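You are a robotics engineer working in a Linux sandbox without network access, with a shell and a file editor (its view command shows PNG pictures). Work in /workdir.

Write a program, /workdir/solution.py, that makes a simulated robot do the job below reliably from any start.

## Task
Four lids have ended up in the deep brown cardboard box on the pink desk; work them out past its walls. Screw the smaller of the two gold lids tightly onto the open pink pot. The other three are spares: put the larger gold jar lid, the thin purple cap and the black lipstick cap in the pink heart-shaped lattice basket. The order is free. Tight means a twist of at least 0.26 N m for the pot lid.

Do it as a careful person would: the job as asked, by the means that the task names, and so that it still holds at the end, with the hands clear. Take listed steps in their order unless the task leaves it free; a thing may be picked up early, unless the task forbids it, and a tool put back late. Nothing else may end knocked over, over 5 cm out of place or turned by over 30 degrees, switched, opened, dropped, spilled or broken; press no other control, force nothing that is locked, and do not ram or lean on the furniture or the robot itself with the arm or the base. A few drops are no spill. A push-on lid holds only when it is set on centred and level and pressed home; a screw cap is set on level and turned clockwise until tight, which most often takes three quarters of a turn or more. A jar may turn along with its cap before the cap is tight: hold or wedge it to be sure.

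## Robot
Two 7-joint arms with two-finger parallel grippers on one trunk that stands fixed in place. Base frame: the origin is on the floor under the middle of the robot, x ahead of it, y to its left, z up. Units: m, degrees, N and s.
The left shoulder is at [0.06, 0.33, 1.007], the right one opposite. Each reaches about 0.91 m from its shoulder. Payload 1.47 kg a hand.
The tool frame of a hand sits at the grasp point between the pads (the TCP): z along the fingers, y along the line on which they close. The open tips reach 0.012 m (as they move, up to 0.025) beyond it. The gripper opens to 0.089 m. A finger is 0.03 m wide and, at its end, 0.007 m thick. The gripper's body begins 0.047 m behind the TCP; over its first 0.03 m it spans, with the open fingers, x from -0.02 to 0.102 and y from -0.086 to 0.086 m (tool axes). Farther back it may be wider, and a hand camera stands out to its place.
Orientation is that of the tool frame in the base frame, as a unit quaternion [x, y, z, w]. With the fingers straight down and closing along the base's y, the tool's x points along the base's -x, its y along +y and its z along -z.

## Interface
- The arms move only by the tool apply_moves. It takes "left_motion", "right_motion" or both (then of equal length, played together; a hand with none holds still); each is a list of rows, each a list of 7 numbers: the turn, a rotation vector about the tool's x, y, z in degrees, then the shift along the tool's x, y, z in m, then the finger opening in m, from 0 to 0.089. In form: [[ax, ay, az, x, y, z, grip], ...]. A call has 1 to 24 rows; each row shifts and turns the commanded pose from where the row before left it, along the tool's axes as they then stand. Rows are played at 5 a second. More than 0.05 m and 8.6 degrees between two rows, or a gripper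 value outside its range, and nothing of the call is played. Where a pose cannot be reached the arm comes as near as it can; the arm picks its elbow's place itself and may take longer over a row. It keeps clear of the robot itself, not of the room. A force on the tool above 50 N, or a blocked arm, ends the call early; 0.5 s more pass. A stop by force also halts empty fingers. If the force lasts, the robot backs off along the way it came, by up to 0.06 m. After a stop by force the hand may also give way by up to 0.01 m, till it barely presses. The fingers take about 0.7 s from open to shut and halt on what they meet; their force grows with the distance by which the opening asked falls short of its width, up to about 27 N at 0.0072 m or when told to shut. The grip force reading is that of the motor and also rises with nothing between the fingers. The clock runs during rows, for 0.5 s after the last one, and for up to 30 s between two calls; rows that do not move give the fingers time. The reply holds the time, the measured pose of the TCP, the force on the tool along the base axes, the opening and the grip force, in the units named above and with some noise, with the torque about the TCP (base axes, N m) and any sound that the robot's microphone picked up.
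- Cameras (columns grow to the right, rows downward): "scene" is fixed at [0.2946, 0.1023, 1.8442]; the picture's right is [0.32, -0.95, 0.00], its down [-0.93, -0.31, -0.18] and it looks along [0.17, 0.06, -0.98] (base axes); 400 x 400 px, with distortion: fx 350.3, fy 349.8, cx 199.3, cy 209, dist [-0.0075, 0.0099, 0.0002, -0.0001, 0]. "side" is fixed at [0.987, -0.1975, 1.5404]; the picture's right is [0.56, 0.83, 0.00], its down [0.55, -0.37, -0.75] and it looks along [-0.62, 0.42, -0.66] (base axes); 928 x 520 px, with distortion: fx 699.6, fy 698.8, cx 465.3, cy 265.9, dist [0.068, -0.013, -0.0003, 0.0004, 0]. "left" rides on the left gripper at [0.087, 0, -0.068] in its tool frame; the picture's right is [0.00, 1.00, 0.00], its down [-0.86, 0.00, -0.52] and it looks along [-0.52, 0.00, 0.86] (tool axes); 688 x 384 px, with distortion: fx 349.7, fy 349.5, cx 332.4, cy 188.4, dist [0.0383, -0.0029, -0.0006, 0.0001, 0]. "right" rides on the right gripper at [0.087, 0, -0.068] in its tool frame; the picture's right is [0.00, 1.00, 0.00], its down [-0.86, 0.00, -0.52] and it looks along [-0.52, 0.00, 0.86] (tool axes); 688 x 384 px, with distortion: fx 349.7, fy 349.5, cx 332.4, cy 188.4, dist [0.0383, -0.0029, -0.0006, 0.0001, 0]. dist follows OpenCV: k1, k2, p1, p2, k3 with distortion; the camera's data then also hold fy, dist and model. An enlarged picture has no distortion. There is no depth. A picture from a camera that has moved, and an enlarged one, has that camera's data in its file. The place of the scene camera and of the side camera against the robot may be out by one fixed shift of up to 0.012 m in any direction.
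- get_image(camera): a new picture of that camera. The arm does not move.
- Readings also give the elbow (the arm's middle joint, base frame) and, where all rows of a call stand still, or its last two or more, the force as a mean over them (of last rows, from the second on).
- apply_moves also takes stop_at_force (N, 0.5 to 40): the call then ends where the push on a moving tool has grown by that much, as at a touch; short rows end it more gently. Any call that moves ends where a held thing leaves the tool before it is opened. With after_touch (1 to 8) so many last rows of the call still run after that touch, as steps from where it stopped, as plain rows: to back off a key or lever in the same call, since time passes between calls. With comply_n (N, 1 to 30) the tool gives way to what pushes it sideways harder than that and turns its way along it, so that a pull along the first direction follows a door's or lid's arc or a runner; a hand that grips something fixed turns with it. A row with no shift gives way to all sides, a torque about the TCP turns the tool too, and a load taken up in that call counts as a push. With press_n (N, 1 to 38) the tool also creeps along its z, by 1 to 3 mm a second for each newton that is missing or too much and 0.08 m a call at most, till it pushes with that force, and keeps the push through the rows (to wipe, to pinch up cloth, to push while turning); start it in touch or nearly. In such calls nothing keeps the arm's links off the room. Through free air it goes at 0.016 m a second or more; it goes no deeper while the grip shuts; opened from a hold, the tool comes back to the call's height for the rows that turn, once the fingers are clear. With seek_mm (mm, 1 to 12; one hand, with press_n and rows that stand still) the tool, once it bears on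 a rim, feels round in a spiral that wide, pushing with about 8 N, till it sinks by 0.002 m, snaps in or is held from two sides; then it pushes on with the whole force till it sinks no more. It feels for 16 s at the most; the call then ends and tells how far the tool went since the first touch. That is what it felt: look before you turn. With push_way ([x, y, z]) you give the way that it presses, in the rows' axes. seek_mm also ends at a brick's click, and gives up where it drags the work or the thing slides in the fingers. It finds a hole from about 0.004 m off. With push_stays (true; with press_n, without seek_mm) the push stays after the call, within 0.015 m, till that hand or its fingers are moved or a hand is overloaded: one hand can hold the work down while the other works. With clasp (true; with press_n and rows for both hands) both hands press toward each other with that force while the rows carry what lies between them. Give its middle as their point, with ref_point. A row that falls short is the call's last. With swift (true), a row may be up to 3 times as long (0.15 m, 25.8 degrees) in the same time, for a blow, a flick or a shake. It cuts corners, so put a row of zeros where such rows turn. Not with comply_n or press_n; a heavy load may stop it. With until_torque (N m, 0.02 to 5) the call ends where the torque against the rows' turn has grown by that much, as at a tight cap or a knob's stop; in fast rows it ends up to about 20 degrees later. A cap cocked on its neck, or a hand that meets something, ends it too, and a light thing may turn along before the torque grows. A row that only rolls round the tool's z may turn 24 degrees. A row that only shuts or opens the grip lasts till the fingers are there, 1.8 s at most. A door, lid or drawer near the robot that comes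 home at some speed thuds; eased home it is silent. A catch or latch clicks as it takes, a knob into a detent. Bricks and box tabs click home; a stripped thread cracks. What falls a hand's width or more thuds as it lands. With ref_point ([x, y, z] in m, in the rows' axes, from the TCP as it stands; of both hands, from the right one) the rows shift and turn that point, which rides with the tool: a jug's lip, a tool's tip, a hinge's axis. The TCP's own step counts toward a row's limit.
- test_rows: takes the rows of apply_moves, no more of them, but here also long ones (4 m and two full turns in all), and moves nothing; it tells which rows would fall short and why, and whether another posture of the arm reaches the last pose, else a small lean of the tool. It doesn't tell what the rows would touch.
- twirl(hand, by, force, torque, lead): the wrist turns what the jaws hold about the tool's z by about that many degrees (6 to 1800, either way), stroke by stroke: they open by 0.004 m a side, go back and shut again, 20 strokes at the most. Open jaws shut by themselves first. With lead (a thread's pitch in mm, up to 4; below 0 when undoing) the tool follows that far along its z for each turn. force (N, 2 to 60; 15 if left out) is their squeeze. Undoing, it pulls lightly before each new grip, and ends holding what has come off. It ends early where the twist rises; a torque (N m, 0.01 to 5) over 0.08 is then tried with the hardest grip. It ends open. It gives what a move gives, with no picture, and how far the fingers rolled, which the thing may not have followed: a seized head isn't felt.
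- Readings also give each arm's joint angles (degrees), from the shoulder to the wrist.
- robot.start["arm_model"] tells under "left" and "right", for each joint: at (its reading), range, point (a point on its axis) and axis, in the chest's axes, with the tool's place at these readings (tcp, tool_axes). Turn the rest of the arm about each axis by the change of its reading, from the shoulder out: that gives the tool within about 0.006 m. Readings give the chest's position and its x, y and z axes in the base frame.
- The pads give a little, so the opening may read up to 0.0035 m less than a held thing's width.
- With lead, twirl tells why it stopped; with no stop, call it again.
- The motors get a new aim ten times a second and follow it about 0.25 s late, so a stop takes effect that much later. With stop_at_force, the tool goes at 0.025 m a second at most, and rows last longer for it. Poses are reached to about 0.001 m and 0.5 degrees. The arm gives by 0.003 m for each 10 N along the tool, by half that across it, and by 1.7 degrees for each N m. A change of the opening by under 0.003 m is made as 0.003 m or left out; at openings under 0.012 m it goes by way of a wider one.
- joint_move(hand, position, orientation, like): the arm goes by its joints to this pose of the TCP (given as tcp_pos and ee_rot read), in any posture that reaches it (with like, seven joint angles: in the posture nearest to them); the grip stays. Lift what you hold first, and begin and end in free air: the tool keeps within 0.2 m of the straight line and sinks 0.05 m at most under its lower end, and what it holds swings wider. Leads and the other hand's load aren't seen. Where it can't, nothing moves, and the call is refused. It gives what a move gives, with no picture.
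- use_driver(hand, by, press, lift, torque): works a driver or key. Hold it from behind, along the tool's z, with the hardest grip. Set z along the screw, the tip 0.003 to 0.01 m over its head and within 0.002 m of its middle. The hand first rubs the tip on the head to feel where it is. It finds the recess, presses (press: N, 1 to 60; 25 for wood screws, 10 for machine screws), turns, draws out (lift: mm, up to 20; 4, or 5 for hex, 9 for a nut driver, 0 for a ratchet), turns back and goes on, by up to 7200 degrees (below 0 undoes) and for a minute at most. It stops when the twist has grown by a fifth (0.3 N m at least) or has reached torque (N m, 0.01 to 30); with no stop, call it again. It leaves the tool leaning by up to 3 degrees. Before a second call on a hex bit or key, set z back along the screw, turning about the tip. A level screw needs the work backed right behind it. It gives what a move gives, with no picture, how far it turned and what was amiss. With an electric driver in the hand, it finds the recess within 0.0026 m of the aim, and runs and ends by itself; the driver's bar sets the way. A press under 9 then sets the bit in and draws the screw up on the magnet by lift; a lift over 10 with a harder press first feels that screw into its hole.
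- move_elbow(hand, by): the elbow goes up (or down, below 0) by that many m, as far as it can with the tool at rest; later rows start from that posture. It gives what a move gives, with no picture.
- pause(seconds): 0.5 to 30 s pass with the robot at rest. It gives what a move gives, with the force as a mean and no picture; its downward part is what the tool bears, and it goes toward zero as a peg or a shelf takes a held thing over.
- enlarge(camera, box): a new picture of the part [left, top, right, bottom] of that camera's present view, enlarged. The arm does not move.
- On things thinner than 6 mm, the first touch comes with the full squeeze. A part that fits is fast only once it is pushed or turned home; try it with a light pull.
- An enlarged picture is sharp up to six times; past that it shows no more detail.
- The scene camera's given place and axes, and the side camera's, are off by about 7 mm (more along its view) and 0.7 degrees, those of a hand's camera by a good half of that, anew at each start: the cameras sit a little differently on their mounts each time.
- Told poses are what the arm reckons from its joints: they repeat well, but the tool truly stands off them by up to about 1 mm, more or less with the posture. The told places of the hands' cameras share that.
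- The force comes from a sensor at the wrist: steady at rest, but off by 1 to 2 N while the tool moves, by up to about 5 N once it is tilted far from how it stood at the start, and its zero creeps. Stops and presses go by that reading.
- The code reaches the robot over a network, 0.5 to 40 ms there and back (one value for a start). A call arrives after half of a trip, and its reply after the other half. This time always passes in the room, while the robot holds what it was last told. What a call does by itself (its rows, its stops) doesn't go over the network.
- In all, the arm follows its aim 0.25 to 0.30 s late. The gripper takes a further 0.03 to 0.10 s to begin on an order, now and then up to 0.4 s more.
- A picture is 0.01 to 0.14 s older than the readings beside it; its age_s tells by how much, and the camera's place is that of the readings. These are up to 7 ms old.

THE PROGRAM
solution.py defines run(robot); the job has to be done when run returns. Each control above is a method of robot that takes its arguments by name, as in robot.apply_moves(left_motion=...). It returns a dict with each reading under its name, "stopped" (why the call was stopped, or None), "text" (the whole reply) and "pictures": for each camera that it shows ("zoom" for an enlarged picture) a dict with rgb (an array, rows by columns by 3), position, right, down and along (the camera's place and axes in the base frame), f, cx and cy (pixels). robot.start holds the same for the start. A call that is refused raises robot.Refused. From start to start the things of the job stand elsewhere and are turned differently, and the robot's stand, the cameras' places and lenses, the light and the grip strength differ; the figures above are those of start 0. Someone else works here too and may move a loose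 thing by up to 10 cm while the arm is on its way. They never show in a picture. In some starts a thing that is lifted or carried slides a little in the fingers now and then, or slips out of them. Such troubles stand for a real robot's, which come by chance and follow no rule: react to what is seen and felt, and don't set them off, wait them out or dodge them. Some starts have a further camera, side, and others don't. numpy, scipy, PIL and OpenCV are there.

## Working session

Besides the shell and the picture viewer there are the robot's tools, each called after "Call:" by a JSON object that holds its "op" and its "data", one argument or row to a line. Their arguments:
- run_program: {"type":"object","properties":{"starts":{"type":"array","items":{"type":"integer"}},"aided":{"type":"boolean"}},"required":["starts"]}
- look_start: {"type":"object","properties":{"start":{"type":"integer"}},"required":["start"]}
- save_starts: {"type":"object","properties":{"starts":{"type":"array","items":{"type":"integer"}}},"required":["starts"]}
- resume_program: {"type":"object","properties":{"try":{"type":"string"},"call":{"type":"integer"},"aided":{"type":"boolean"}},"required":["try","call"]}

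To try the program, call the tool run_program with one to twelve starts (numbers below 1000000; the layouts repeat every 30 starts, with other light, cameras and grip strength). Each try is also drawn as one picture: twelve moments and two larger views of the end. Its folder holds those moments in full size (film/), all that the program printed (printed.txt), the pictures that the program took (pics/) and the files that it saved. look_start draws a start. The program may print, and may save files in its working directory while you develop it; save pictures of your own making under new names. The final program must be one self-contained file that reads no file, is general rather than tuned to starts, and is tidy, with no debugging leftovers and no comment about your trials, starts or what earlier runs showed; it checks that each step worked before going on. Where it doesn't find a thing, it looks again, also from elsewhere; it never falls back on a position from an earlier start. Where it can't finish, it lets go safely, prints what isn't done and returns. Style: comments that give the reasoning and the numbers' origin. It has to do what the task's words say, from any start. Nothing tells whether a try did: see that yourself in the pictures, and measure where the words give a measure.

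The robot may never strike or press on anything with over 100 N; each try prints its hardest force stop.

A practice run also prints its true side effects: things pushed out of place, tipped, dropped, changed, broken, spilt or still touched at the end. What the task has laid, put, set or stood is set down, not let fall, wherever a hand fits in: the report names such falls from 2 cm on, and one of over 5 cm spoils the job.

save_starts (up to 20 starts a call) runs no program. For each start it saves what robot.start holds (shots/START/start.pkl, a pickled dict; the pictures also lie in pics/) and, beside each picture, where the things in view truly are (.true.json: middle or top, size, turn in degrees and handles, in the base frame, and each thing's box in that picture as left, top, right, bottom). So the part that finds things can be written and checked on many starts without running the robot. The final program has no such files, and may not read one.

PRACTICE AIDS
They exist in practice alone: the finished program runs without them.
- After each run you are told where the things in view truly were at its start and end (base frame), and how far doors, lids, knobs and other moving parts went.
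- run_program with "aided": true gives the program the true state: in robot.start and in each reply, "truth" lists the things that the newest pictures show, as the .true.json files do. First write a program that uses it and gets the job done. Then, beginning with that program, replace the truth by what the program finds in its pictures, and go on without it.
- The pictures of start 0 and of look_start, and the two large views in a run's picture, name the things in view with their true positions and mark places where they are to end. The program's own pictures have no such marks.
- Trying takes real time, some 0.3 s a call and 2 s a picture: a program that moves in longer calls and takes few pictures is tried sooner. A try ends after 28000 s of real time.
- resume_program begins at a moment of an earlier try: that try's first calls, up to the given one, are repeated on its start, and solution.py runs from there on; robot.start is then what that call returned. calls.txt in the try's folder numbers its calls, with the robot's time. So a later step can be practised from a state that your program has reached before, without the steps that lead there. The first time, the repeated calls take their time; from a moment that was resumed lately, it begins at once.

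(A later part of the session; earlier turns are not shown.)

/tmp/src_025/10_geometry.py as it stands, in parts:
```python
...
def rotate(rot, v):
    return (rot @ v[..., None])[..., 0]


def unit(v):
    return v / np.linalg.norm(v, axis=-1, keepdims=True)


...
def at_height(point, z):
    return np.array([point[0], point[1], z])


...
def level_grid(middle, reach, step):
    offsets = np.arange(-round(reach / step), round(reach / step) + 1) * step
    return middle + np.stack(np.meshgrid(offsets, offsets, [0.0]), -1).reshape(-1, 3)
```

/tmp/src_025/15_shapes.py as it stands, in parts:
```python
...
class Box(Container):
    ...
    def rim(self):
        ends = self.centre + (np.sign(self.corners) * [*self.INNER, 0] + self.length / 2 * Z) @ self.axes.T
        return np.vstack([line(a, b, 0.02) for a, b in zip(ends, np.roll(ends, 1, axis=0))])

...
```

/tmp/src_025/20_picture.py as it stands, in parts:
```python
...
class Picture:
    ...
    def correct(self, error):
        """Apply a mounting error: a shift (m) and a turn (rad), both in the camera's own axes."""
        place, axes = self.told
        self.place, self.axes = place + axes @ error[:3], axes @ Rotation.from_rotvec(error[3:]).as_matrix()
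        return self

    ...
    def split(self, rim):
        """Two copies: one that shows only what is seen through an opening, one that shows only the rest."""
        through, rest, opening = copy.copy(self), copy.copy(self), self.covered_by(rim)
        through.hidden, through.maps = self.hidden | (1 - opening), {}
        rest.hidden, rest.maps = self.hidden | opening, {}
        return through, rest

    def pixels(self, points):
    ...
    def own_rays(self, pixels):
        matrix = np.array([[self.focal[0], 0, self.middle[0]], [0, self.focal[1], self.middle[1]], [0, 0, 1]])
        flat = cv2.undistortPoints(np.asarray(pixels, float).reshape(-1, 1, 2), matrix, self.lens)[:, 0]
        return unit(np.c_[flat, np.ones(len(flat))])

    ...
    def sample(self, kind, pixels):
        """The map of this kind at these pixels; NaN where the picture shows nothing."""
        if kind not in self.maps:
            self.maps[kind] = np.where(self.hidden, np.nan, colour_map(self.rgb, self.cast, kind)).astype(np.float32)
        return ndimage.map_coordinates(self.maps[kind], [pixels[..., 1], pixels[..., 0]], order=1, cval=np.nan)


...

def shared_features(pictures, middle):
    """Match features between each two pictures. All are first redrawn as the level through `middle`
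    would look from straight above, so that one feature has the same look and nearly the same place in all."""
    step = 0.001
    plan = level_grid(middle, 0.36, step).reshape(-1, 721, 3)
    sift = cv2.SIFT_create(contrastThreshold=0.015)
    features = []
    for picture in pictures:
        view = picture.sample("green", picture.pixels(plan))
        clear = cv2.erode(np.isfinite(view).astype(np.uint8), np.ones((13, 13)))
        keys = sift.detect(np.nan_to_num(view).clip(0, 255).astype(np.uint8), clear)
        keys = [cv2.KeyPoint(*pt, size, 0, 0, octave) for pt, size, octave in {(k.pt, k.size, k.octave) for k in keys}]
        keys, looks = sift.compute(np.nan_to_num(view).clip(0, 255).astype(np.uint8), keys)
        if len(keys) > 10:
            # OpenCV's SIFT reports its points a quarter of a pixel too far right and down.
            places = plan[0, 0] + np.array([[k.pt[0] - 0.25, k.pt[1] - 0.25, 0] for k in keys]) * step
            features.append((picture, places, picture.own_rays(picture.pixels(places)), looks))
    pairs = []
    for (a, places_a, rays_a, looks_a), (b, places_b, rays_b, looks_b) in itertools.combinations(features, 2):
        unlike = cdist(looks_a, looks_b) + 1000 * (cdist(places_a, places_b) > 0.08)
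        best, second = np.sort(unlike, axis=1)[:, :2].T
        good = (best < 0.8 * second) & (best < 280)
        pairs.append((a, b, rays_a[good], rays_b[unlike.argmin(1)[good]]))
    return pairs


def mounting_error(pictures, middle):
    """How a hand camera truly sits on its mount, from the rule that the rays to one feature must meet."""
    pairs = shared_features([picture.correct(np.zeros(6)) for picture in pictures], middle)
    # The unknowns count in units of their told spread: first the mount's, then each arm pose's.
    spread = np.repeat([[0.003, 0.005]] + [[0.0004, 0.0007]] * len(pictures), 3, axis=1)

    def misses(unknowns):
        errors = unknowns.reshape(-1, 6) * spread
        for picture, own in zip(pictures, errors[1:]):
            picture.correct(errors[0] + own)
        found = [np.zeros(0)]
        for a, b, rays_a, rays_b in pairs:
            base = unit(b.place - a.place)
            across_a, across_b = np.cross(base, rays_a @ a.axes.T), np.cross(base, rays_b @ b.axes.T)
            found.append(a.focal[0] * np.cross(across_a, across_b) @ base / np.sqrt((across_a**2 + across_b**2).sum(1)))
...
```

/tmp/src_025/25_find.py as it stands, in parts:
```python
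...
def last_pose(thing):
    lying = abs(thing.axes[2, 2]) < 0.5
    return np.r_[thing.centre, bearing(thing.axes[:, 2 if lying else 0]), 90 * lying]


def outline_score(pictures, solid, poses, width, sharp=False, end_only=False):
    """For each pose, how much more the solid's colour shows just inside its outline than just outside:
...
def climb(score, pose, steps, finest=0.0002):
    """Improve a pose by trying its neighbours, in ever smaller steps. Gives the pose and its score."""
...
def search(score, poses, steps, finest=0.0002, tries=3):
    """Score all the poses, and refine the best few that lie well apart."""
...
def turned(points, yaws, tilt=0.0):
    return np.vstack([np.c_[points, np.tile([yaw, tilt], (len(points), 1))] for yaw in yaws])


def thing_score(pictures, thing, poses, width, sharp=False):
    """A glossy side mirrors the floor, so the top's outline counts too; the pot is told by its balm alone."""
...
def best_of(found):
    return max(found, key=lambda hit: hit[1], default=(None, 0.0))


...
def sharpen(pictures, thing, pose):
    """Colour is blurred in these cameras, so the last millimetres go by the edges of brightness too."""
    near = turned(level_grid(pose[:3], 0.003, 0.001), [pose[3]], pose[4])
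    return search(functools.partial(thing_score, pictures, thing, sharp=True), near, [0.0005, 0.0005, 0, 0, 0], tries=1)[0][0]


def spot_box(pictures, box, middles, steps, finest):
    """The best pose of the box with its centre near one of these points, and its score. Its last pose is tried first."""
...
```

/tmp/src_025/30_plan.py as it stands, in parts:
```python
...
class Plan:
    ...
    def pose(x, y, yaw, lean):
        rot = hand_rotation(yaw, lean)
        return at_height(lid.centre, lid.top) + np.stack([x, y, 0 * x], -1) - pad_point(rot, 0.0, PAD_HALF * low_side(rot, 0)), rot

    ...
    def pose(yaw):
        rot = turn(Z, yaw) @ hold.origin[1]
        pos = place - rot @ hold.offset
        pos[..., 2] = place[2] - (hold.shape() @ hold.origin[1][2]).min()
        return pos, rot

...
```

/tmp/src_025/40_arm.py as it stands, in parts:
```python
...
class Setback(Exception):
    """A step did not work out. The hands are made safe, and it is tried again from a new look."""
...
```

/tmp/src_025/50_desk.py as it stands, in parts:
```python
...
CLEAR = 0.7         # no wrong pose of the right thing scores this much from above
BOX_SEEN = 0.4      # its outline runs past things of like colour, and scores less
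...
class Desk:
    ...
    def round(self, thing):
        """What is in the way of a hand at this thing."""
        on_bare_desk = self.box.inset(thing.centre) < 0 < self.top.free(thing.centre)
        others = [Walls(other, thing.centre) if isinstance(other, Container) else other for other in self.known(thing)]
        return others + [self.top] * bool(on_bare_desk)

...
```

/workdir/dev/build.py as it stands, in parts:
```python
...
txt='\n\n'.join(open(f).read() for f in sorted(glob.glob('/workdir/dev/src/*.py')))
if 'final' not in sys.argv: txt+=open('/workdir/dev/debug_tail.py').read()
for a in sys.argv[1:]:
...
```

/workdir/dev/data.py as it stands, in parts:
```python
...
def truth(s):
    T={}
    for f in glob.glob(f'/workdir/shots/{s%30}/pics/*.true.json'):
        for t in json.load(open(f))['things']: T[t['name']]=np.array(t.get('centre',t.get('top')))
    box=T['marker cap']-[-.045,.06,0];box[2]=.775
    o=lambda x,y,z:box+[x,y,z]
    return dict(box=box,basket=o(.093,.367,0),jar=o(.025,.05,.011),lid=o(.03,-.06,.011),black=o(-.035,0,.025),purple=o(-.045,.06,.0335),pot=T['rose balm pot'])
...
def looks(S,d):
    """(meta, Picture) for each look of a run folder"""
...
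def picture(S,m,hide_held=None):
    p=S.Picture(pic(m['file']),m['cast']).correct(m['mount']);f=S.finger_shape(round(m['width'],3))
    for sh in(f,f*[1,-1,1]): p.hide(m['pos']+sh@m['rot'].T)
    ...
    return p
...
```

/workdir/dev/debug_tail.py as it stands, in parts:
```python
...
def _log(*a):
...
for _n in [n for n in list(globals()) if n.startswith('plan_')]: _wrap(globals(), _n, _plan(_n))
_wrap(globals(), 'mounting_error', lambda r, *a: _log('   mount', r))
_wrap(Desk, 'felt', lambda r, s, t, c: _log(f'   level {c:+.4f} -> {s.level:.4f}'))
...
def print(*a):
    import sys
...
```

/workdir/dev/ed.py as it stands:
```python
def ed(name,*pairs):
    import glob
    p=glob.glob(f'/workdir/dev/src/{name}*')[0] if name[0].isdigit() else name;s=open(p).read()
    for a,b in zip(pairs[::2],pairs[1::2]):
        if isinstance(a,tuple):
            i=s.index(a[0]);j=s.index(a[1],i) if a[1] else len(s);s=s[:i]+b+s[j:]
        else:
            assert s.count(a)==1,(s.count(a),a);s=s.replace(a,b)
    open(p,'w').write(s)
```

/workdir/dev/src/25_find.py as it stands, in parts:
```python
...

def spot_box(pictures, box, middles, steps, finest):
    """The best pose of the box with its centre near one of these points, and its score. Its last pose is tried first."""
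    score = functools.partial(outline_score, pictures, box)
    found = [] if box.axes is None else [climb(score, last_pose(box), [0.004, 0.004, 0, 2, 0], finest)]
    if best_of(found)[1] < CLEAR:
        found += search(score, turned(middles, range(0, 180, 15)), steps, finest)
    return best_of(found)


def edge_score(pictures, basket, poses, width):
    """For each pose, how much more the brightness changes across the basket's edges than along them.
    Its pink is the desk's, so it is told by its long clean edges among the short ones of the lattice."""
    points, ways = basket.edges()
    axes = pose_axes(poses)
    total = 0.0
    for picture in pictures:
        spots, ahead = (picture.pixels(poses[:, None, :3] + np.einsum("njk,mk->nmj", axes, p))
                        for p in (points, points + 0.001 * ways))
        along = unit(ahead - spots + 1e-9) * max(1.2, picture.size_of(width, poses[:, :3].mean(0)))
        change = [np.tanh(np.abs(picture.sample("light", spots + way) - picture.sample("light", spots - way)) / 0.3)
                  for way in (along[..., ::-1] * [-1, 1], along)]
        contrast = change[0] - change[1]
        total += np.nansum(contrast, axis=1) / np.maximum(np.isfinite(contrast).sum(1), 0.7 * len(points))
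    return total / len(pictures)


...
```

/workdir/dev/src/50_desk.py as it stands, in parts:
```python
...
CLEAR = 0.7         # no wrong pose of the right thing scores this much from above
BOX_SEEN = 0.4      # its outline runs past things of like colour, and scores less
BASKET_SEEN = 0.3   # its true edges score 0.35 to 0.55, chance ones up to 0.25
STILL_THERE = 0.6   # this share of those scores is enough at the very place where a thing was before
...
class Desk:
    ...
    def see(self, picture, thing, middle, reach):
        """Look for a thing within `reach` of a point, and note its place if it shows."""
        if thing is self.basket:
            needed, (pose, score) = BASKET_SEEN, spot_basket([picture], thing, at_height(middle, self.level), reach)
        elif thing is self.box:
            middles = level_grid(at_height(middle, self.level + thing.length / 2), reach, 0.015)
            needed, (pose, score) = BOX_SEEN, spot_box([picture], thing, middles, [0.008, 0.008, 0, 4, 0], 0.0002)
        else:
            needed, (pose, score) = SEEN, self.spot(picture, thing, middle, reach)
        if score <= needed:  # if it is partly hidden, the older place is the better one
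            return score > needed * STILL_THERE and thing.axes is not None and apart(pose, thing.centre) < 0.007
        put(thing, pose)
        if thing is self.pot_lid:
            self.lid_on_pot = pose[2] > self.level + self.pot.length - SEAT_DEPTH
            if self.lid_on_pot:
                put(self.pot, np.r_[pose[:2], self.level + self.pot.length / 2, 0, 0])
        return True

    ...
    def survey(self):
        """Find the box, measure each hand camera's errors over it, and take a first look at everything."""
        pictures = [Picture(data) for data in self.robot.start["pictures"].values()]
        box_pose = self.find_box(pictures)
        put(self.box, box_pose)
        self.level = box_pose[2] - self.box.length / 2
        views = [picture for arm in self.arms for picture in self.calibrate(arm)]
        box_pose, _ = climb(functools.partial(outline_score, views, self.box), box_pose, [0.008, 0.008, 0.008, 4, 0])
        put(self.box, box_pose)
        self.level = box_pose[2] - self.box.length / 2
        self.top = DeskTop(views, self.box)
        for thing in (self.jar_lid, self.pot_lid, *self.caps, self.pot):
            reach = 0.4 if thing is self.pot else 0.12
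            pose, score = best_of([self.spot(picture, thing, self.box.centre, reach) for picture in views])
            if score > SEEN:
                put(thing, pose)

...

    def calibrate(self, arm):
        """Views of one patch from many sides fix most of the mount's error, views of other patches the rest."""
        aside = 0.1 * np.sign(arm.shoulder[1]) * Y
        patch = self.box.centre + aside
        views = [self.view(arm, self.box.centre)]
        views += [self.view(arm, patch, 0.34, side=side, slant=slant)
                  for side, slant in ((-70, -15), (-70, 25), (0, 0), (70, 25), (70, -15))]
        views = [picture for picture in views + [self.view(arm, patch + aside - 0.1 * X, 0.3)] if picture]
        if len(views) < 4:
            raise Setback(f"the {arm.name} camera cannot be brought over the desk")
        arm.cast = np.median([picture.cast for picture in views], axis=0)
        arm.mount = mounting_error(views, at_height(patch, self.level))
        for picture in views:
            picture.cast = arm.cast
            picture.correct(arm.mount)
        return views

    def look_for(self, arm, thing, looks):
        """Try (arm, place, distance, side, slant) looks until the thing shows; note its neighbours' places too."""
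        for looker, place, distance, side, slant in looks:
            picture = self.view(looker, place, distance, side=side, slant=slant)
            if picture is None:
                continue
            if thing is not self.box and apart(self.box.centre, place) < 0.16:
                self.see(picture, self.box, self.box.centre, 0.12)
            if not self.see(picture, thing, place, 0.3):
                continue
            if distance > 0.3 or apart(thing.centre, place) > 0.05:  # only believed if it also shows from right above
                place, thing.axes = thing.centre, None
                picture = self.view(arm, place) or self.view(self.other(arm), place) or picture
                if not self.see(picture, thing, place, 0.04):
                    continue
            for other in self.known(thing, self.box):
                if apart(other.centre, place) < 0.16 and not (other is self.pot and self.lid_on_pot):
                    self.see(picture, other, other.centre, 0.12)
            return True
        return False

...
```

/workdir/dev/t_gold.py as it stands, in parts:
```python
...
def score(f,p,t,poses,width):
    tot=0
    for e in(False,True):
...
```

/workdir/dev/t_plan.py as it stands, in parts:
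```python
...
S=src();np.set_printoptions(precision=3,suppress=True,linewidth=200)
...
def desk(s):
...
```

```bash
cd /workdir/dev; cat > t_mount.py <<'E'
import sys,time;sys.path.insert(0,'/workdir/dev')
from t_plan import *
from multiprocessing import Pool
import functools
np.set_printoptions(precision=1)
def errors(views,s):
    d=desk(s%30);E=[]
    for p in views:
        through,_=p.split(d.box.rim())
        for t in(d.pot_lid,d.jar_lid,*d.caps):
            f=functools.partial(S.thing_score,[through],t);true=np.r_[t.centre,0,0]
            hit=S.search(f,S.turned(S.level_grid(t.centre,.012,.003),[0]),[.002,.002,0,0,0],.0005,1)[0]
            if hit[1]>.75: E.append((S.sharpen([through],t,hit[0])-true)[:2]*1e3)
    return np.array(E)
def load(dd):
    L=looks(S,dd);later={m['arm']:m for m in L};out={}
    for a in('left','right'):
        first=[m for m in L if not np.any(m['mount']) and m['arm']==a and m['file']][:7]
        out[a]=[picture(S,m) for m in first];cast=np.median([p.cast for p in out[a]],axis=0)
        for p in out[a]: p.cast=cast
    return out
def one(dd):
    s=int(dd.split('start')[-1]);V=load(dd);T=truth(s);line=dd[-11:]
    for a,views in V.items():
        mid=T['box']+[0,.1 if a=='left' else -.1,0]
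        n=sum(len(q[2]) for q in S.shared_features(views,mid));m=S.mounting_error(views,mid)
        for p in views: p.correct(m)
        E=errors(views,s);line+=f' | {a[0]} n{n:4d} {m*1e3} k{len(E)} mean {E.mean(0)} sd {np.hypot(*E.std(0)):.1f} max {np.hypot(*E.T).max():.1f}'
    return line
def dirs():
    return list({d.split('start')[-1]:d for d in sorted(glob.glob('/workdir/runs/0*')) if os.path.exists(d+'/looks.pkl') and d.split('/')[-1]>'020'}.values())
if __name__=='__main__':
    with Pool(2) as P: print('\n'.join(P.map(one,dirs(),1)))
E
export OMP_NUM_THREADS=1; time python3 t_mount.py
```

```text
020_start19 | l n 888 [-3.   3.3 -1.9 -6.9  2.8  2.4] k24 mean [-1.   0.7] sd 0.8 max 2.5 | r n 395 [ 0.3  1.7 -1.3 -2.6  0.4  0.2] k19 mean [0.2 0.5] sd 2.0 max 6.2
020_start22 | l n 557 [-1.1 -2.4 -1.8  2.2  4.5  2.9] k24 mean [ 0.9 -0.2] sd 0.7 max 2.3 | r n 472 [ 2.1  1.9  2.5 -6.5  7.   2.2] k18 mean [-0.4  0.3] sd 1.1 max 2.4
/020_start5 | l n 746 [-0.8 -0.3  3.8  2.1  8.1  4.6] k23 mean [ 0.7 -1.2] sd 0.8 max 3.1 | r n 283 [ 0.8 -2.1  2.9  1.8 -3.9  3.4] k21 mean [0.3 1.4] sd 1.6 max 4.2
/021_start9 | l n1173 [ 0.8 -1.5 -1.1  0.3 -8.   3.3] k23 mean [0.6 1.3] sd 0.6 max 2.3 | r n 487 [ 2.4  0.9 -5.9  0.6  8.2  1.2] k20 mean [-0.4 -0.7] sd 1.1 max 3.3
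/023_start0 | l n 948 [-0.8  1.1 -3.3  1.  -0.1 -5.8] k23 mean [0.6 0.6] sd 0.6 max 1.9 | r n 501 [-0.8 -3.4 -4.6 -2.9  9.8 -2.3] k20 mean [-0.9 -0. ] sd 0.9 max 2.7
/021_start1 | l n 808 [ 2.6 -2.7 -2.8 11.9  1.8  1. ] k25 mean [-1.6  0.1] sd 0.8 max 2.6 | r n 471 [ 0.4 -1.4 -0.3 -6.6  2.4 -2.1] k19 mean [0.7 1.1] sd 1.5 max 3.4
024_start10 | l n 882 [ 1.1  1.  -7.3 -8.6  3.8 -0.6] k24 mean [-0.  -0.7] sd 1.1 max 3.6 | r n 623 [ 5.2  0.8 -0.2 -3.   1.8  9.5] k24 mean [0.8 0.4] sd 0.7 max 2.3
024_start20 | l n 693 [-1.7  2.8  0.7 -3.3 -2.3  4.3] k23 mean [ 0.3 -0.2] sd 0.8 max 1.6 | r n 451 [-2.  -5.2  5.8  3.3 -1.6  4.1] k16 mean [-0.4  2.4] sd 1.6 max 4.8
021_start25 | l n 938 [ 2.2 -5.9 -3.9  4.9 -7.1  4.1] k24 mean [-1.4 -0.5] sd 0.4 max 2.2 | r n 665 [-1.6 -0.   3.7 -5.4  4.7  9.7] k17 mean [-0.3  2.6] sd 3.3 max 12.4
024_start13 | l n 649 [-1.7  2.1 -0.9  4.5  9.3  3.4] k25 mean [0.1 0.3] sd 0.6 max 1.7 | r n 489 [ 3.7  3.3 -3.7  1.1 -5.4  0.2] k21 mean [-0.4  0.9] sd 0.8 max 2.4
/024_start3 | l n 710 [ 2.   4.5 -4.6  7.1  6.7  3.5] k25 mean [-1.7 -0.1] sd 1.0 max 2.6 | r n 313 [ 3.6 -4.8 -2.6  2.5 10.   0. ] k19 mean [ 1.2 -0.5] sd 0.9 max 3.4
/025_start7 | l n1307 [-2.7 -1.3  0.8  4.3 -2.4  1.6] k25 mean [-0.3  1.1] sd 0.6 max 1.9 | r n 248 [1.6 1.3 0.8 0.4 0.6 4.6] k19 mean [0.4 1. ] sd 1.4 max 3.0
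/023_start4 | l n 868 [ 7.2 -0.3  3.6  5.   3.3 -5.8] k24 mean [-0.1 -0.6] sd 0.8 max 1.8 | r n 781 [4.5 5.2 4.9 3.  1.5 1.3] k16 mean [-0.2  1.4] sd 0.7 max 2.6
/023_start6 | l n 925 [ 1.4 -1.4 -7.2 -4.4 -3.4 -4. ] k24 mean [0.1 0.8] sd 0.7 max 2.0 | r n 384 [ 1.  -1.  -2.   0.4  2.6 -1.6] k20 mean [0.8 0.4] sd 2.6 max 11.5
/023_start8 | l n1126 [-0.4 -0.8 -1.2  1.6  2.   5. ] k25 mean [ 0.5 -0.6] sd 0.6 max 2.0 | r n 614 [-0.4  0.6 -3.3  2.9  3.8  2.2] k23 mean [ 0.1 -0.1] sd 1.6 max 6.6
025_start11 | l n 784 [  2.6   4.   -4.3 -10.1  -2.9   0.3] k24 mean [-0.1  0.9] sd 0.6 max 1.6 | r n 417 [ 6.2  2.   1.7  2.8 -3.8  8. ] k19 mean [ 0.6 -1.2] sd 1.1 max 3.5
025_start15 | l n1038 [-0.6  1.3 -6.5 -6.3  1.2  1.4] k25 mean [1.5 0. ] sd 0.9 max 2.9 | r n 678 [ 4.7 -2.2  4.6  2.5  4.9  3.2] k13 mean [-1.3  2.2] sd 2.8 max 10.8
/025_start2 | l n 706 [ 0.4  4.6 -2.4  2.8 -2.4  8.3] k23 mean [-1.1  0.8] sd 0.8 max 2.7 | r n 608 [-0.6 -1.2 -2.9 -0.2 -2.7  0.2] k21 mean [ 0.6 -0.8] sd 0.8 max 2.4
real	1m43.853s
user	3m15.431s
sys	0m7.615s
```

```bash
cd /workdir/dev; cat > /tmp/t.py <<'E'
import sys;sys.path.insert(0,'/workdir/dev')
from t_mount import *
for dd in('025_start15','021_start25','023_start6'):
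    dd='/workdir/runs/'+dd;s=int(dd.split('start')[-1]);V=load(dd)['right'];T=truth(s);mid=T['box']+[0,-.1,0]
    m=S.mounting_error(V,mid);print(dd,m*1e3,V[0].focal,V[0].middle,V[0].lens*100)
    L=[x for x in looks(S,dd) if x['arm']=='right'][:7]
    for p,x in zip(V,L):
        own=(p.place-p.told[0])@p.told[1]-m[:3];ro=S.Rotation.from_matrix(p.told[1].T@p.axes).as_rotvec()-m[3:]
        p.correct(m);print('  ',x['n'],json.load(open(x['file'][:-4]+'.json')).get('age_s'),own*1e3,ro*1e3,errors([p],s).round(1).tolist())
E
python3 /tmp/t.py; grep "#3[01] \|#3[34] \|#3[67] \|#4[0369] " ../runs/025_start15/log.txt | cut -c1-200
```

```text
/workdir/runs/025_start15 [ 4.7 -2.2  4.6  2.5  4.9  3.2] [349.7 349.5] [332.4 188.4] [ 3.8 -0.3 -0.1  0.   0. ]
   29 0.124 [-0.2  0.2 -0. ] [-0.2 -0.1 -0.1] [[-0.2, -0.4], [-1.9, 1.4], [-1.5, 0.5]]
   32 0.118 [ 0.1 -0.1  0.1] [0.  0.2 0.2] [[0.1, 1.1], [-1.0, 1.5]]
   35 0.113 [-0.3  0.2  0.1] [-0.2 -0.4  0.1] [[-2.4, 4.1]]
   38 0.132 [0. 0. 0.] [0.1 0.2 0.1] [[0.2, 0.8], [-2.0, 2.5]]
   41 0.118 [-0.1 -0.1  0. ] [ 0.2 -0.2 -0.1] [[-0.9, 0.9], [-1.4, 0.6]]
   44 0.139 [ 0.1 -0.1 -0.2] [ 0.   0.2 -0.1] [[-1.4, 2.0], [-4.0, 10.0]]
   47 0.134 [ 0.3 -0.   0.1] [ 0.   0.3 -0. ] [[-1.0, 3.9]]
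/workdir/runs/021_start25 [-1.6 -0.   3.7 -5.4  4.7  9.7] [349.7 349.5] [332.4 188.4] [ 3.8 -0.3 -0.1  0.   0. ]
   29 0.031 [-0.2 -0.1  0.1] [ 0.1 -0.2 -0. ] [[1.4, -0.9], [0.0, 1.3], [-0.5, 1.1], [-0.4, 1.0]]
   32 0.025 [-0.  -0.2 -0.1] [ 0.1 -0.1  0.1] [[1.5, 0.5], [-0.5, 2.1], [-0.4, 1.4]]
   35 0.038 [ 0.2 -0.   0. ] [ 0.1  0.3 -0.1] [[-5.0, 11.4]]
   38 0.03 [-0.1  0.  -0.1] [-0.1 -0.1  0. ] [[0.5, 1.4], [-0.5, 2.4]]
   41 0.023 [ 0.1  0.2 -0.1] [-0.2  0.4  0. ] [[-0.6, 1.9], [-0.5, 2.4], [-0.7, 2.0]]
   44 0.046 [0.  0.1 0.2] [-0.1 -0.1  0.2] [[1.8, 1.8], [-1.7, 9.4]]
   47 0.039 [-0.  0.  0.] [-0.  -0.  -0.1] [[0.5, 3.4], [0.5, 2.4]]
/workdir/runs/023_start6 [ 1.  -1.  -2.   0.4  2.6 -1.6] [349.7 349.5] [332.4 188.4] [ 3.8 -0.3 -0.1  0.   0. ]
   29 0.04 [ 0.1 -0.1 -0. ] [0.3 0.2 0. ] [[1.9, -1.4], [0.8, -0.8], [0.8, -0.3]]
   32 0.031 [ 0.1  0.1 -0. ] [-0.3  0.1 -0. ] [[0.6, -0.5], [1.1, 0.0], [1.0, 0.8], [0.6, -0.6]]
   35 0.049 [ 0.2 -0.1  0.1] [ 0.2  0.2 -0.1] [[-0.0, 0.8]]
   38 0.051 [-0.2 -0.2 -0. ] [ 0.2 -0.3  0.1] [[0.7, -0.9], [0.4, -1.0]]
   42 0.024 [-0.1  0.2 -0.1] [-0.3 -0.1 -0.2] [[0.0, 0.8], [0.4, 0.4], [0.4, -0.8], [0.7, 0.0]]
   45 0.053 [0.  0.1 0.2] [-0.2 -0.   0.2] [[2.2, 0.1], [0.2, 0.5], [0.9, 0.6]]
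   48 0.031 [-0.  -0.  -0.1] [0.1 0.  0.1] [[0.6, -0.4], [2.9, 11.1], [0.6, -0.5]]
  #31 t39.2 apply r n13  p[0.5123, -0.0668, 1.0298] a[130.  46.  -0.] F[0.8, 0.3, 0.0] T[-0.05, 0.08, -0.09] w0.0887 g0.0 J7 114.8 e[ 0.14 -0.26  1.28]   
  #34 t41.2 apply r n6  p[0.6168, -0.1914, 1.0438] a[130.   6.  -0.] F[0.2, 0.1, 0.1] T[-0.03, 0.02, -0.01] w0.0887 g0.1 J7 70.2 e[ 0.19 -0.31  1.27]   
  #37 t43.9 apply r n11  p[0.5394, -0.155, 1.0486] a[200.  31.   0.] F[0.9, -0.1, -0.2] T[0.02, 0.11, 0.03] w0.0887 g0.0 J7 -4.2 e[ 0.03 -0.32  1.3 ]   
  #40 t46.7 apply r n11  p[0.576, -0.078, 1.044] a[270.   6.   0.] F[0.1, 0.1, -0.5] T[0.0, 0.01, 0.0] w0.0887 g0.0 J7 -64.2 e[ 0.19 -0.29  1.27]   
  #43 t48.6 apply r n7  p[0.576, -0.2422, 1.0303] a[270.  46.   0.] F[0.6, -0.8, 0.1] T[0.08, 0.08, 0.08] w0.0887 g0.0 J7 -112.1 e[ 0.16 -0.35  1.28]   
  #46 t51.6 apply r n12  p[0.4379, -0.2497, 1.0087] a[192.  31.   0.] F[0.9, -0.6, -0.2] T[0.09, 0.12, 0.07] w0.0887 g0.1 J7 -27.3 e[-0.1  -0.24  1.25]   
  #49 t63.8 apply r n7  p[0.5624, -0.1025, 0.9943] a[204.  31.   0.] F[0.9, -0.6, -0.1] T[0.08, 0.14, 0.07] w0.0887 g0.0 J7 -9.1 e[ 0.08 -0.29  1.3 ]   
```

```bash
cd /workdir/dev; cat > /tmp/e1.py <<'E'
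import sys;sys.path.insert(0,'/workdir/dev')
from ed import ed
ed('20',('def shared_features',None),'''def shared_features(pictures, middle):
    """Match features between each two pictures. All are first redrawn as the level through `middle`
    would look from straight above, so that one feature has the same look and nearly the same place in all.
    Gives for each match the numbers of the two pictures, and the two rays in their cameras' own axes."""
    step = 0.001
    plan = level_grid(middle, 0.42, step).reshape(841, 841, 3)
    sift = cv2.SIFT_create(contrastThreshold=0.015)
    features = []
    for number, picture in enumerate(pictures):
        view = picture.sample("green", picture.pixels(plan))
        clear = cv2.erode(np.isfinite(view).astype(np.uint8), np.ones((13, 13)))
        view = np.nan_to_num(view).clip(0, 255).astype(np.uint8)
        upright = [cv2.KeyPoint(*pt, size, 0, 0, octave)
                   for pt, size, octave in {(k.pt, k.size, k.octave) for k in sift.detect(view, clear)}]
        keys, looks = sift.compute(view, upright)
        if len(keys) > 10:
            # OpenCV's SIFT reports its points a quarter of a pixel too far right and down.
            places = plan[0, 0] + np.array([[k.pt[0] - 0.25, k.pt[1] - 0.25, 0] for k in keys]) * step
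            features.append((number, places, picture.own_rays(picture.pixels(places)), looks))
    numbers, rays = [], []
    for (a, places_a, rays_a, looks_a), (b, places_b, rays_b, looks_b) in itertools.combinations(features, 2):
        unlike = cdist(looks_a, looks_b) + 1000 * (cdist(places_a, places_b) > 0.08)
        best, second = np.sort(unlike, axis=1)[:, :2].T
        good = (best < 0.8 * second) & (best < 280)
        numbers += [(a, b)] * good.sum()
        rays.append(np.stack([rays_a[good], rays_b[unlike.argmin(1)[good]]], 1))
    return np.array(numbers), np.concatenate(rays)


def mounting_errors(views, middle):
    """How each hand camera truly sits on its mount, from the rule that the rays to one feature must meet.
    `views` holds each camera's pictures. They are solved together, since one may see little but plain desk."""
    pictures = [picture.correct(np.zeros(6)) for own in views for picture in own]
    cameras = np.repeat(range(len(views)), [len(own) for own in views])
    numbers, rays = shared_features(pictures, middle)
    told_places, told_axes = (np.array(part) for part in zip(*(picture.told for picture in pictures)))
    # The unknowns count in units of their told spread: first each mount's, then each arm pose's.
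    spread = np.repeat([[0.003, 0.005]] * len(views) + [[0.0004, 0.0007]] * len(pictures), 3, axis=1)

    def misses(unknowns):
        errors = unknowns.reshape(-1, 6) * spread
        errors = errors[cameras] + errors[len(views):]
        places = (told_places + rotate(told_axes, errors[:, :3]))[numbers]
        axes = (told_axes @ Rotation.from_rotvec(errors[:, 3:]).as_matrix())[numbers]
        base = unit(places[:, 1] - places[:, 0])
        across = np.cross(base[:, None], rotate(axes, rays))
        skew = (np.cross(across[:, 0], across[:, 1]) * base).sum(1)
        return pictures[0].focal[0] * skew / np.linalg.norm(across, axis=(1, 2))

    unknowns = np.zeros(spread.size)
    for scale in (8.0, 4.0, 2.0, 1.0, 0.7, 0.5, 0.5):  # pixels; false matches lose their weight step by step
        weight = 1 / (1 + (misses(unknowns) / scale) ** 2) / min(scale, 1.0)
        unknowns = least_squares(lambda u: np.r_[weight * misses(u), u], unknowns, method="lm").x
    return (unknowns.reshape(-1, 6) * spread)[:len(views)]
''')
ed('t_mount.py',('    for a,views in V.items():','    return line'),'''    t0=time.process_time();M=S.mounting_errors(list(V.values()),T['box']+[0,0,-.003]);t0=time.process_time()-t0
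    for (a,views),m in zip(V.items(),M):
        for p in views: p.correct(m)
        E=errors(views,s);line+=f' | {a[0]} {m*1e3} k{len(E)} mean {E.mean(0)} sd {np.hypot(*E.std(0)):.1f} p90 {np.percentile(np.hypot(*E.T),90):.1f}'
    d=desk(s%30);pose,sc=S.climb(functools.partial(S.outline_score,sum(V.values(),[]),d.box),S.last_pose(d.box)+[.003,0,.003,0,0],[.008,.008,.008,4,0])
    line+=f' box {(pose[:3]-d.box.centre)*1e3} {sc:.2f} {t0:.0f}s'
''')
E
cp src/20_picture.py /tmp/20_old.py; python3 /tmp/e1.py; export OMP_NUM_THREADS=1; time python3 t_mount.py
```

```text
020_start19 | l [-3.   3.  -3.  -7.   2.8  0.3] k24 mean [-0.8  0.5] sd 0.7 p90 1.6 | r [ 0.2  1.9 -3.3 -2.7  0.6 -2. ] k19 mean [0.1 1. ] sd 1.9 p90 2.3 box [-0.5  0.1 -1.4] 0.77 7s
020_start22 | l [-0.8 -1.9 -2.3  2.8  3.9  4.5] k24 mean [ 0.5 -0.2] sd 0.7 p90 1.1 | r [ 2.7  1.6  2.7 -6.7  6.3  2.6] k18 mean [-0.2  0.2] sd 1.1 p90 1.7 box [ 0.5 -0.6  0.8] 0.75 6s
/020_start5 | l [-0.8 -0.6  4.8  0.9  8.   5.5] k23 mean [ 0.6 -0.8] sd 0.7 p90 1.8 | r [ 0.5 -1.6  5.7  2.8 -3.1  4.2] k21 mean [0.3 0.3] sd 0.9 p90 1.7 box [ 0.5 -0.5 -0.6] 0.75 6s
/021_start9 | l [ 0.8 -1.7 -2.1 -0.8 -7.4  5.5] k23 mean [0.4 0.9] sd 0.5 p90 1.5 | r [ 2.   0.2 -8.8  0.1  8.9  3.1] k20 mean [0.  0.2] sd 1.2 p90 2.1 box [-0.1  0.4 -0.5] 0.77 7s
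/023_start0 | l [-0.6  1.4 -4.6  1.2 -0.2 -5.1] k23 mean [0.3 0.3] sd 0.7 p90 1.2 | r [-0.3 -3.4 -4.9 -1.9  9.1 -1.4] k19 mean [-0.6  0.1] sd 1.0 p90 1.9 box [-0.4  0.1  0.5] 0.76 8s
/021_start1 | l [ 2.2 -2.5 -3.9 12.8  1.8 -2.5] k25 mean [-1.2  0.1] sd 0.9 p90 1.9 | r [-0.2 -1.3  3.2 -7.3  2.6 -6. ] k19 mean [-0.1  0.4] sd 1.3 p90 2.2 box [-0.5  0.1 -1.1] 0.76 7s
024_start10 | l [ 1.1  0.7 -6.1 -9.1  3.5 -2.4] k24 mean [ 0.3 -0.5] sd 1.2 p90 1.5 | r [ 4.8  0.5  0.9 -3.5  2.5  9.6] k25 mean [0.8 0.1] sd 0.8 p90 1.6 box [ 0.4 -0.1 -1.6] 0.74 7s
024_start20 | l [-2.   2.4  1.1 -4.4 -1.7  5.3] k23 mean [ 0.2 -0. ] sd 0.9 p90 1.3 | r [-1.3 -4.5  8.8  5.3 -2.1  5.3] k16 mean [-0.   1.2] sd 1.0 p90 2.4 box [-0.1  0.3  0.2] 0.75 7s
021_start25 | l [ 2.6 -3.1 -2.5 11.  -9.  -0.8] k24 mean [-1.3 -0. ] sd 0.9 p90 2.3 | r [ 1.8 -0.8  5.7 -7.9 -0.2  6. ] k17 mean [-0.2  1.2] sd 3.7 p90 5.1 box [-0.8  0.  -1.1] 0.72 8s
024_start13 | l [-1.8  1.9  0.5  4.1  9.6  3.5] k25 mean [0.2 0.6] sd 0.7 p90 1.4 | r [ 4.3  3.  -3.   0.8 -6.1  1.5] k21 mean [-0.1  0.5] sd 0.9 p90 1.5 box [ 0.   0.4 -1. ] 0.77 6s
/024_start3 | l [ 1.6  4.  -5.7  6.8  7.2 -0.5] k25 mean [-1.2 -0.3] sd 1.1 p90 2.2 | r [ 3.4 -4.1 -2.7  3.2  9.3 -5.3] k19 mean [ 0.2 -0.5] sd 1.4 p90 2.2 box [-0.6 -0.5 -1.5] 0.76 6s
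/025_start7 | l [-2.2 -0.3 -0.1  7.  -3.4  1.9] k25 mean [-0.4  0.8] sd 0.6 p90 1.5 | r [ 1.3 -0.4  1.5 -3.8  0.6  2.7] k19 mean [0.3 1. ] sd 1.3 p90 2.4 box [-0.1  0.9  0.2] 0.77 7s
/023_start4 | l [ 6.9 -0.1  5.2  5.3  3.  -6.8] k24 mean [ 0.  -0.1] sd 0.8 p90 1.0 | r [4.2 4.5 6.1 0.5 2.5 2.8] k16 mean [-0.1  0.9] sd 0.6 p90 1.5 box [-0.1  0.3 -1.2] 0.76 7s
/023_start6 | l [ 1.3 -1.3 -7.4 -4.  -2.8 -4.8] k24 mean [0.1 0.6] sd 0.7 p90 1.6 | r [ 0.7 -0.9 -3.6  0.2  2.7 -1.9] k21 mean [0.6 1. ] sd 2.7 p90 2.0 box [ 0.2  0.  -0.5] 0.76 6s
/023_start8 | l [-0.3 -0.4 -1.5  2.   2.   6.2] k25 mean [ 0.2 -0.6] sd 0.6 p90 1.1 | r [-0.4  0.6 -3.1  2.9  3.8  0.7] k23 mean [ 0.  -0.2] sd 1.6 p90 1.4 box [ 0.1 -0.5 -0.5] 0.77 6s
025_start11 | l [  2.3   3.6  -6.9 -11.1  -2.    3.7] k24 mean [-0.3  0.3] sd 0.5 p90 1.0 | r [ 5.6  2.3 -0.1  3.3 -3.1  3.5] k19 mean [-0.2 -0.3] sd 1.3 p90 1.9 box [-0.2 -0.3  0.4] 0.77 6s
025_start15 | l [ -2.7  -0.4  -8.2 -10.3   5.3   1.4] k24 mean [ 1.8 -0. ] sd 1.0 p90 2.7 | r [5.8 0.2 7.1 8.8 3.4 4.9] k13 mean [-1.1  1. ] sd 2.7 p90 2.6 box [0.2 0.  0.1] 0.67 9s
/025_start2 | l [ 0.2  2.1 -2.9 -1.9 -1.2  4.6] k23 mean [-0.6  0.4] sd 1.0 p90 1.6 | r [-1.2 -0.6 -5.9  0.4 -2.2 -1.7] k21 mean [0.  0.1] sd 0.9 p90 1.4 box [-0.2  0.3 -0.4] 0.77 8s
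real	1m17.679s
user	2m29.023s
sys	0m4.202s
```

```bash
cd /workdir/dev; cat > /tmp/t.py <<'E'
import sys;sys.path.insert(0,'/workdir/dev')
from t_mount import *
from scipy.optimize import minimize
def truemount(views,s,m0):
    d=desk(s%30);sp=np.repeat([.003,.005],3)
    def f(u,w):
        for p in views: p.correct(u*sp)
        return -2*S.outline_score(views,d.box,S.last_pose(d.box)[None],w,sharp=w<.003)[0]-sum(S.thing_score(views,t,S.last_pose(t)[None],w,sharp=w<.003)[0] for t in(d.pot_lid,d.jar_lid,*d.caps))/2
    u=m0/sp
    for w in(.005,.0025): u=minimize(f,u,args=(w,),method='Powell',options=dict(xtol=.02,ftol=1e-3)).x
    return u*sp
def two(dd):
    dd='/workdir/runs/'+dd;s=int(dd.split('start')[-1]);V=load(dd);T=truth(s);mid=T['box']
    M=S.mounting_errors(list(V.values()),mid);TM=[truemount(v,s,m) for v,m in zip(V.values(),M)]
    P=sum(V.values(),[]);[p.correct(np.zeros(6)) for p in P];num,rays=S.shared_features(P,mid)
    out=f'{dd} est {M*1e3} true {np.array(TM)*1e3}\n';im=np.zeros((900,1800,3),np.uint8)
    for k,MM in enumerate((M,TM)):
        for v,m in zip(V.values(),MM):
            for p in v: p.correct(m)
        pl=np.array([p.place for p in P])[num];ax=np.array([p.axes for p in P])[num];r=S.rotate(ax,rays);base=S.unit(pl[:,1]-pl[:,0]);ac=np.cross(base[:,None],r)
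        e=350*(np.cross(ac[:,0],ac[:,1])*base).sum(1)/np.linalg.norm(ac,axis=(1,2));out+=f' n {len(e)} <.5 {(abs(e)<.5).sum()} <1 {(abs(e)<1).sum()} <2 {(abs(e)<2).sum()} <4 {(abs(e)<4).sum()}\n'
        X=pl[:,0]+r[:,0]*((.79-pl[:,0,2])/r[:,0,2])[:,None]
        for x,ee,n in zip(X,e,num):
            if abs(ee)<4: cv2.circle(im,(int(450+900*k-(x[1]-mid[1])*1e3+np.random.randn()*2),int(450-(x[0]-mid[0])*1e3+np.random.randn()*2)),2,(0,255,0) if abs(ee)<.7 else (0,255,255) if abs(ee)<1.5 else (0,0,255),-1)
        cv2.rectangle(im,(330+900*k,360),(570+900*k,540),(255,255,255))
    cv2.imwrite(f'/workdir/dev/m{s}.png',cv2.resize(im,None,fx=.7,fy=.7,interpolation=cv2.INTER_AREA));return out
with Pool(2) as Q: print('\n'.join(Q.map(two,['025_start15','021_start25'])))
E
OMP_NUM_THREADS=1 python3 /tmp/t.py
```

```text
/workdir/runs/025_start15 est [[-1.5  0.3 -7.2 -8.6  2.7  0.3]
 [ 5.1 -1.   7.4  5.6  4.1  3.1]] true [[-0.8  3.1 -9.4 -3.2  2.8  9.4]
 [ 6.4 -1.7  8.2  5.2  2.   8.3]]
 n 3068 <.5 1034 <1 1346 <2 1676 <4 1996
 n 3068 <.5 847 <1 1386 <2 1720 <4 2018

/workdir/runs/021_start25 est [[ 1.9 -6.  -3.1  4.8 -7.1  1.4]
 [-2.6  0.7  7.3 -4.2  6.3  9.5]] true [[ 1.2 -7.  -5.4  3.4 -6.6 -2.1]
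 [-1.2  0.6  5.4 -3.4  5.6 11.1]]
 n 2769 <.5 1276 <1 1616 <2 1877 <4 2083
 n 2769 <.5 1002 <1 1541 <2 1863 <4 2082
```

View /workdir/dev/m15.png

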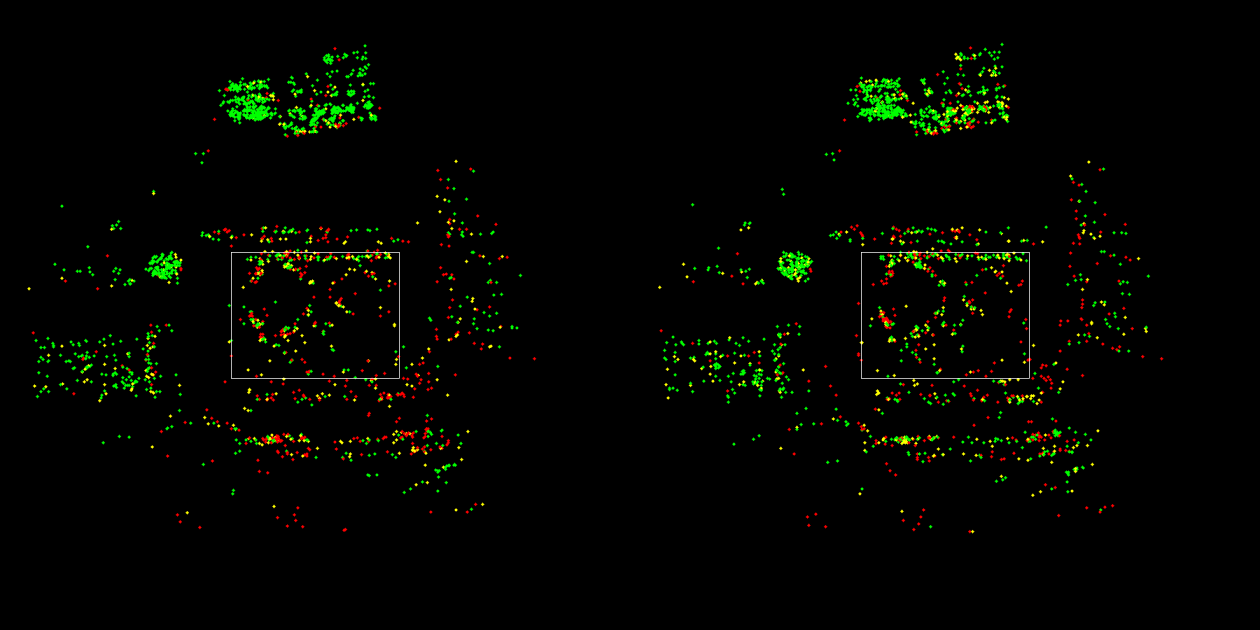

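```bash
cd /workdir/dev; cat > /tmp/e1.py <<'E'
import sys;sys.path.insert(0,'/workdir/dev')
from ed import ed
ed('25',('def spot_box','def edge_score'),'''def spot_box(pictures, box, middles, steps, finest):
    """The best pose of the box with its centre near one of these points, and its score."""
    return best_of(search(functools.partial(outline_score, pictures, box), turned(middles, range(0, 180, 15)), steps, finest))


''')
ed('50','''BOX_SEEN = 0.4      # its outline runs past things of like colour, and scores less
''','',
'''            needed, (pose, score) = BOX_SEEN, spot_box(''','''            needed, (pose, score) = CLEAR, spot_box(''',
'''        views = [picture for arm in self.arms for picture in self.calibrate(arm)]
''','''        views = self.calibrate([self.look_round(arm) for arm in self.arms])
''',
('    def calibrate(','    def look_for'),'''    def look_round(self, arm):
        """Views of one patch from many sides fix most of the mount's error, views of other patches the rest."""
        aside = 0.1 * np.sign(arm.shoulder[1]) * Y
        patch = self.box.centre + aside
        views = [self.view(arm, self.box.centre)]
        views += [self.view(arm, patch, 0.34, side=side, slant=slant)
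                  for side, slant in ((-70, -15), (-70, 25), (0, 0), (70, 25), (70, -15))]
        views = [picture for picture in views + [self.view(arm, patch + aside - 0.1 * X, 0.3)] if picture]
        if len(views) < 4:
            raise Setback(f"the {arm.name} camera cannot be brought over the desk")
        return views

    def calibrate(self, views):
        """Note each hand camera's errors from its views, and give all the views corrected."""
        for arm, own, mount in zip(self.arms, views, mounting_errors(views, at_height(self.box.centre, self.level))):
            arm.mount, arm.cast = mount, np.median([picture.cast for picture in own], axis=0)
            for picture in own:
                picture.correct(mount).cast = arm.cast
        return sum(views, [])

''')
ed('debug_tail.py',"'mounting_error', lambda r, *a: _log('   mount', r)","'mounting_errors', lambda r, *a: _log('   mount', *r)")
E
python3 /tmp/e1.py; sed -n '/turn_over/,/put_back/p' ../runs/025_start11/log.txt | cut -c1-230 | head -16; sed -n '/> close_pot/,$p' ../runs/025_start11/log.txt | sed -n '/turn_over/,/seat_lid/p' | cut -c1-230 | head -24
```

```text
> turn_over  right
  #73 t110.0 move_ r n0 {'by': 0.15} p[0.5281, -0.0269, 0.9155] a[310.   1.  -0.] F[-0.3, -0.2, -0.1] T[0.03, -0.04, 0.0] w0.0608 g28.3 J7 -96.5 e[ 0.19 -0.26  1.27] H[2.2 0.4 0.2]/0/0  
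  #75 t114.2 apply r n18  p[0.5206, 0.0016, 1.0047] a[270.  90. -45.] F[-0.7, 0.1, -0.4] T[0.05, -0.01, -0.04] w0.0608 g27.6 J7 -94.9 e[ 0.2  -0.31  1.27] H[0.8 0.1 1.1]/89/89  
  #76 t115.5 apply l n3  p[0.3405, 0.3304, 1.1965] a[180.   0.   0.] F[0.1, 0.0, -0.1] T[0.0, 0.01, 0.0] w0.074 g0.1 J7 11.5 e[-0.04  0.4   1.28]   
  #78 t120.4 apply l n22  p[0.5205, 0.0942, 1.0047] a[ 90.  90. -45.] F[0.1, -0.4, 0.0] T[0.01, 0.0, -0.03] w0.074 g0.1 J7 -151.6 e[0.2  0.59 1.07]   
  #79 t123.8 apply l n4 {'stop_at_force': 3.0} p[0.5197, 0.0345, 1.0045] a[ 90.  90. -45.] F[0.5, -0.2, -0.1] T[0.0, 0.0, -0.1] w0.074 g0.1 J7 -152.3 e[0.24 0.56 1.06]   
> take  left pot lid 
  #80 t125.1 apply l n3  p[0.5204, 0.0352, 1.0052] a[ 90.  90. -45.] F[0.7, 0.5, 1.0] T[0.03, -0.01, -0.1] w0.0596 g27.5 J7 -152.3 e[0.24 0.56 1.06]   
  #81 t126.6 apply r n3  p[0.5206, 0.0016, 1.0049] a[270.  90. -45.] F[-0.8, 0.2, -0.3] T[0.06, -0.01, -0.06] w0.0888 g0.1 J7 -94.9 e[ 0.2  -0.31  1.27]   
  #82 t128.1 apply r n5  p[0.5201, -0.0782, 1.0049] a[270.  90. -45.] F[-0.7, 0.1, -0.4] T[0.06, 0.01, -0.04] w0.0888 g0.0 J7 -94.8 e[ 0.19 -0.33  1.27]   
  #84 t131.4 apply r n14  p[0.3386, -0.3308, 1.1967] a[180.   0.  -0.] F[-0.3, -0.3, -0.4] T[0.05, -0.05, 0.01] w0.0888 g0.1 J7 -7.2 e[-0.05 -0.29  1.28]   
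> put_back  left
> turn_over  right
  #125 t206.6 apply r n18  p[0.5204, 0.0015, 1.0055] a[270.  90. -45.] F[-0.7, 0.3, -0.8] T[0.12, -0.01, -0.05] w0.0608 g27.4 J7 -95.8 e[ 0.21 -0.37  1.26] H[ 0.5 -0.7  1.3]/90/90  
  #126 t208.0 apply l n3  p[0.3407, 0.3306, 1.1966] a[180.   0.   0.] F[0.0, -0.5, 0.4] T[0.08, 0.01, -0.01] w0.0736 g0.1 J7 10.7 e[-0.04  0.39  1.28]   
  #128 t212.9 apply l n22  p[0.5203, 0.0943, 1.0054] a[ 90.  90. -45.] F[0.1, -0.5, 0.1] T[0.02, -0.01, -0.04] w0.0736 g0.0 J7 -155.0 e[0.2  0.58 1.09]   
```

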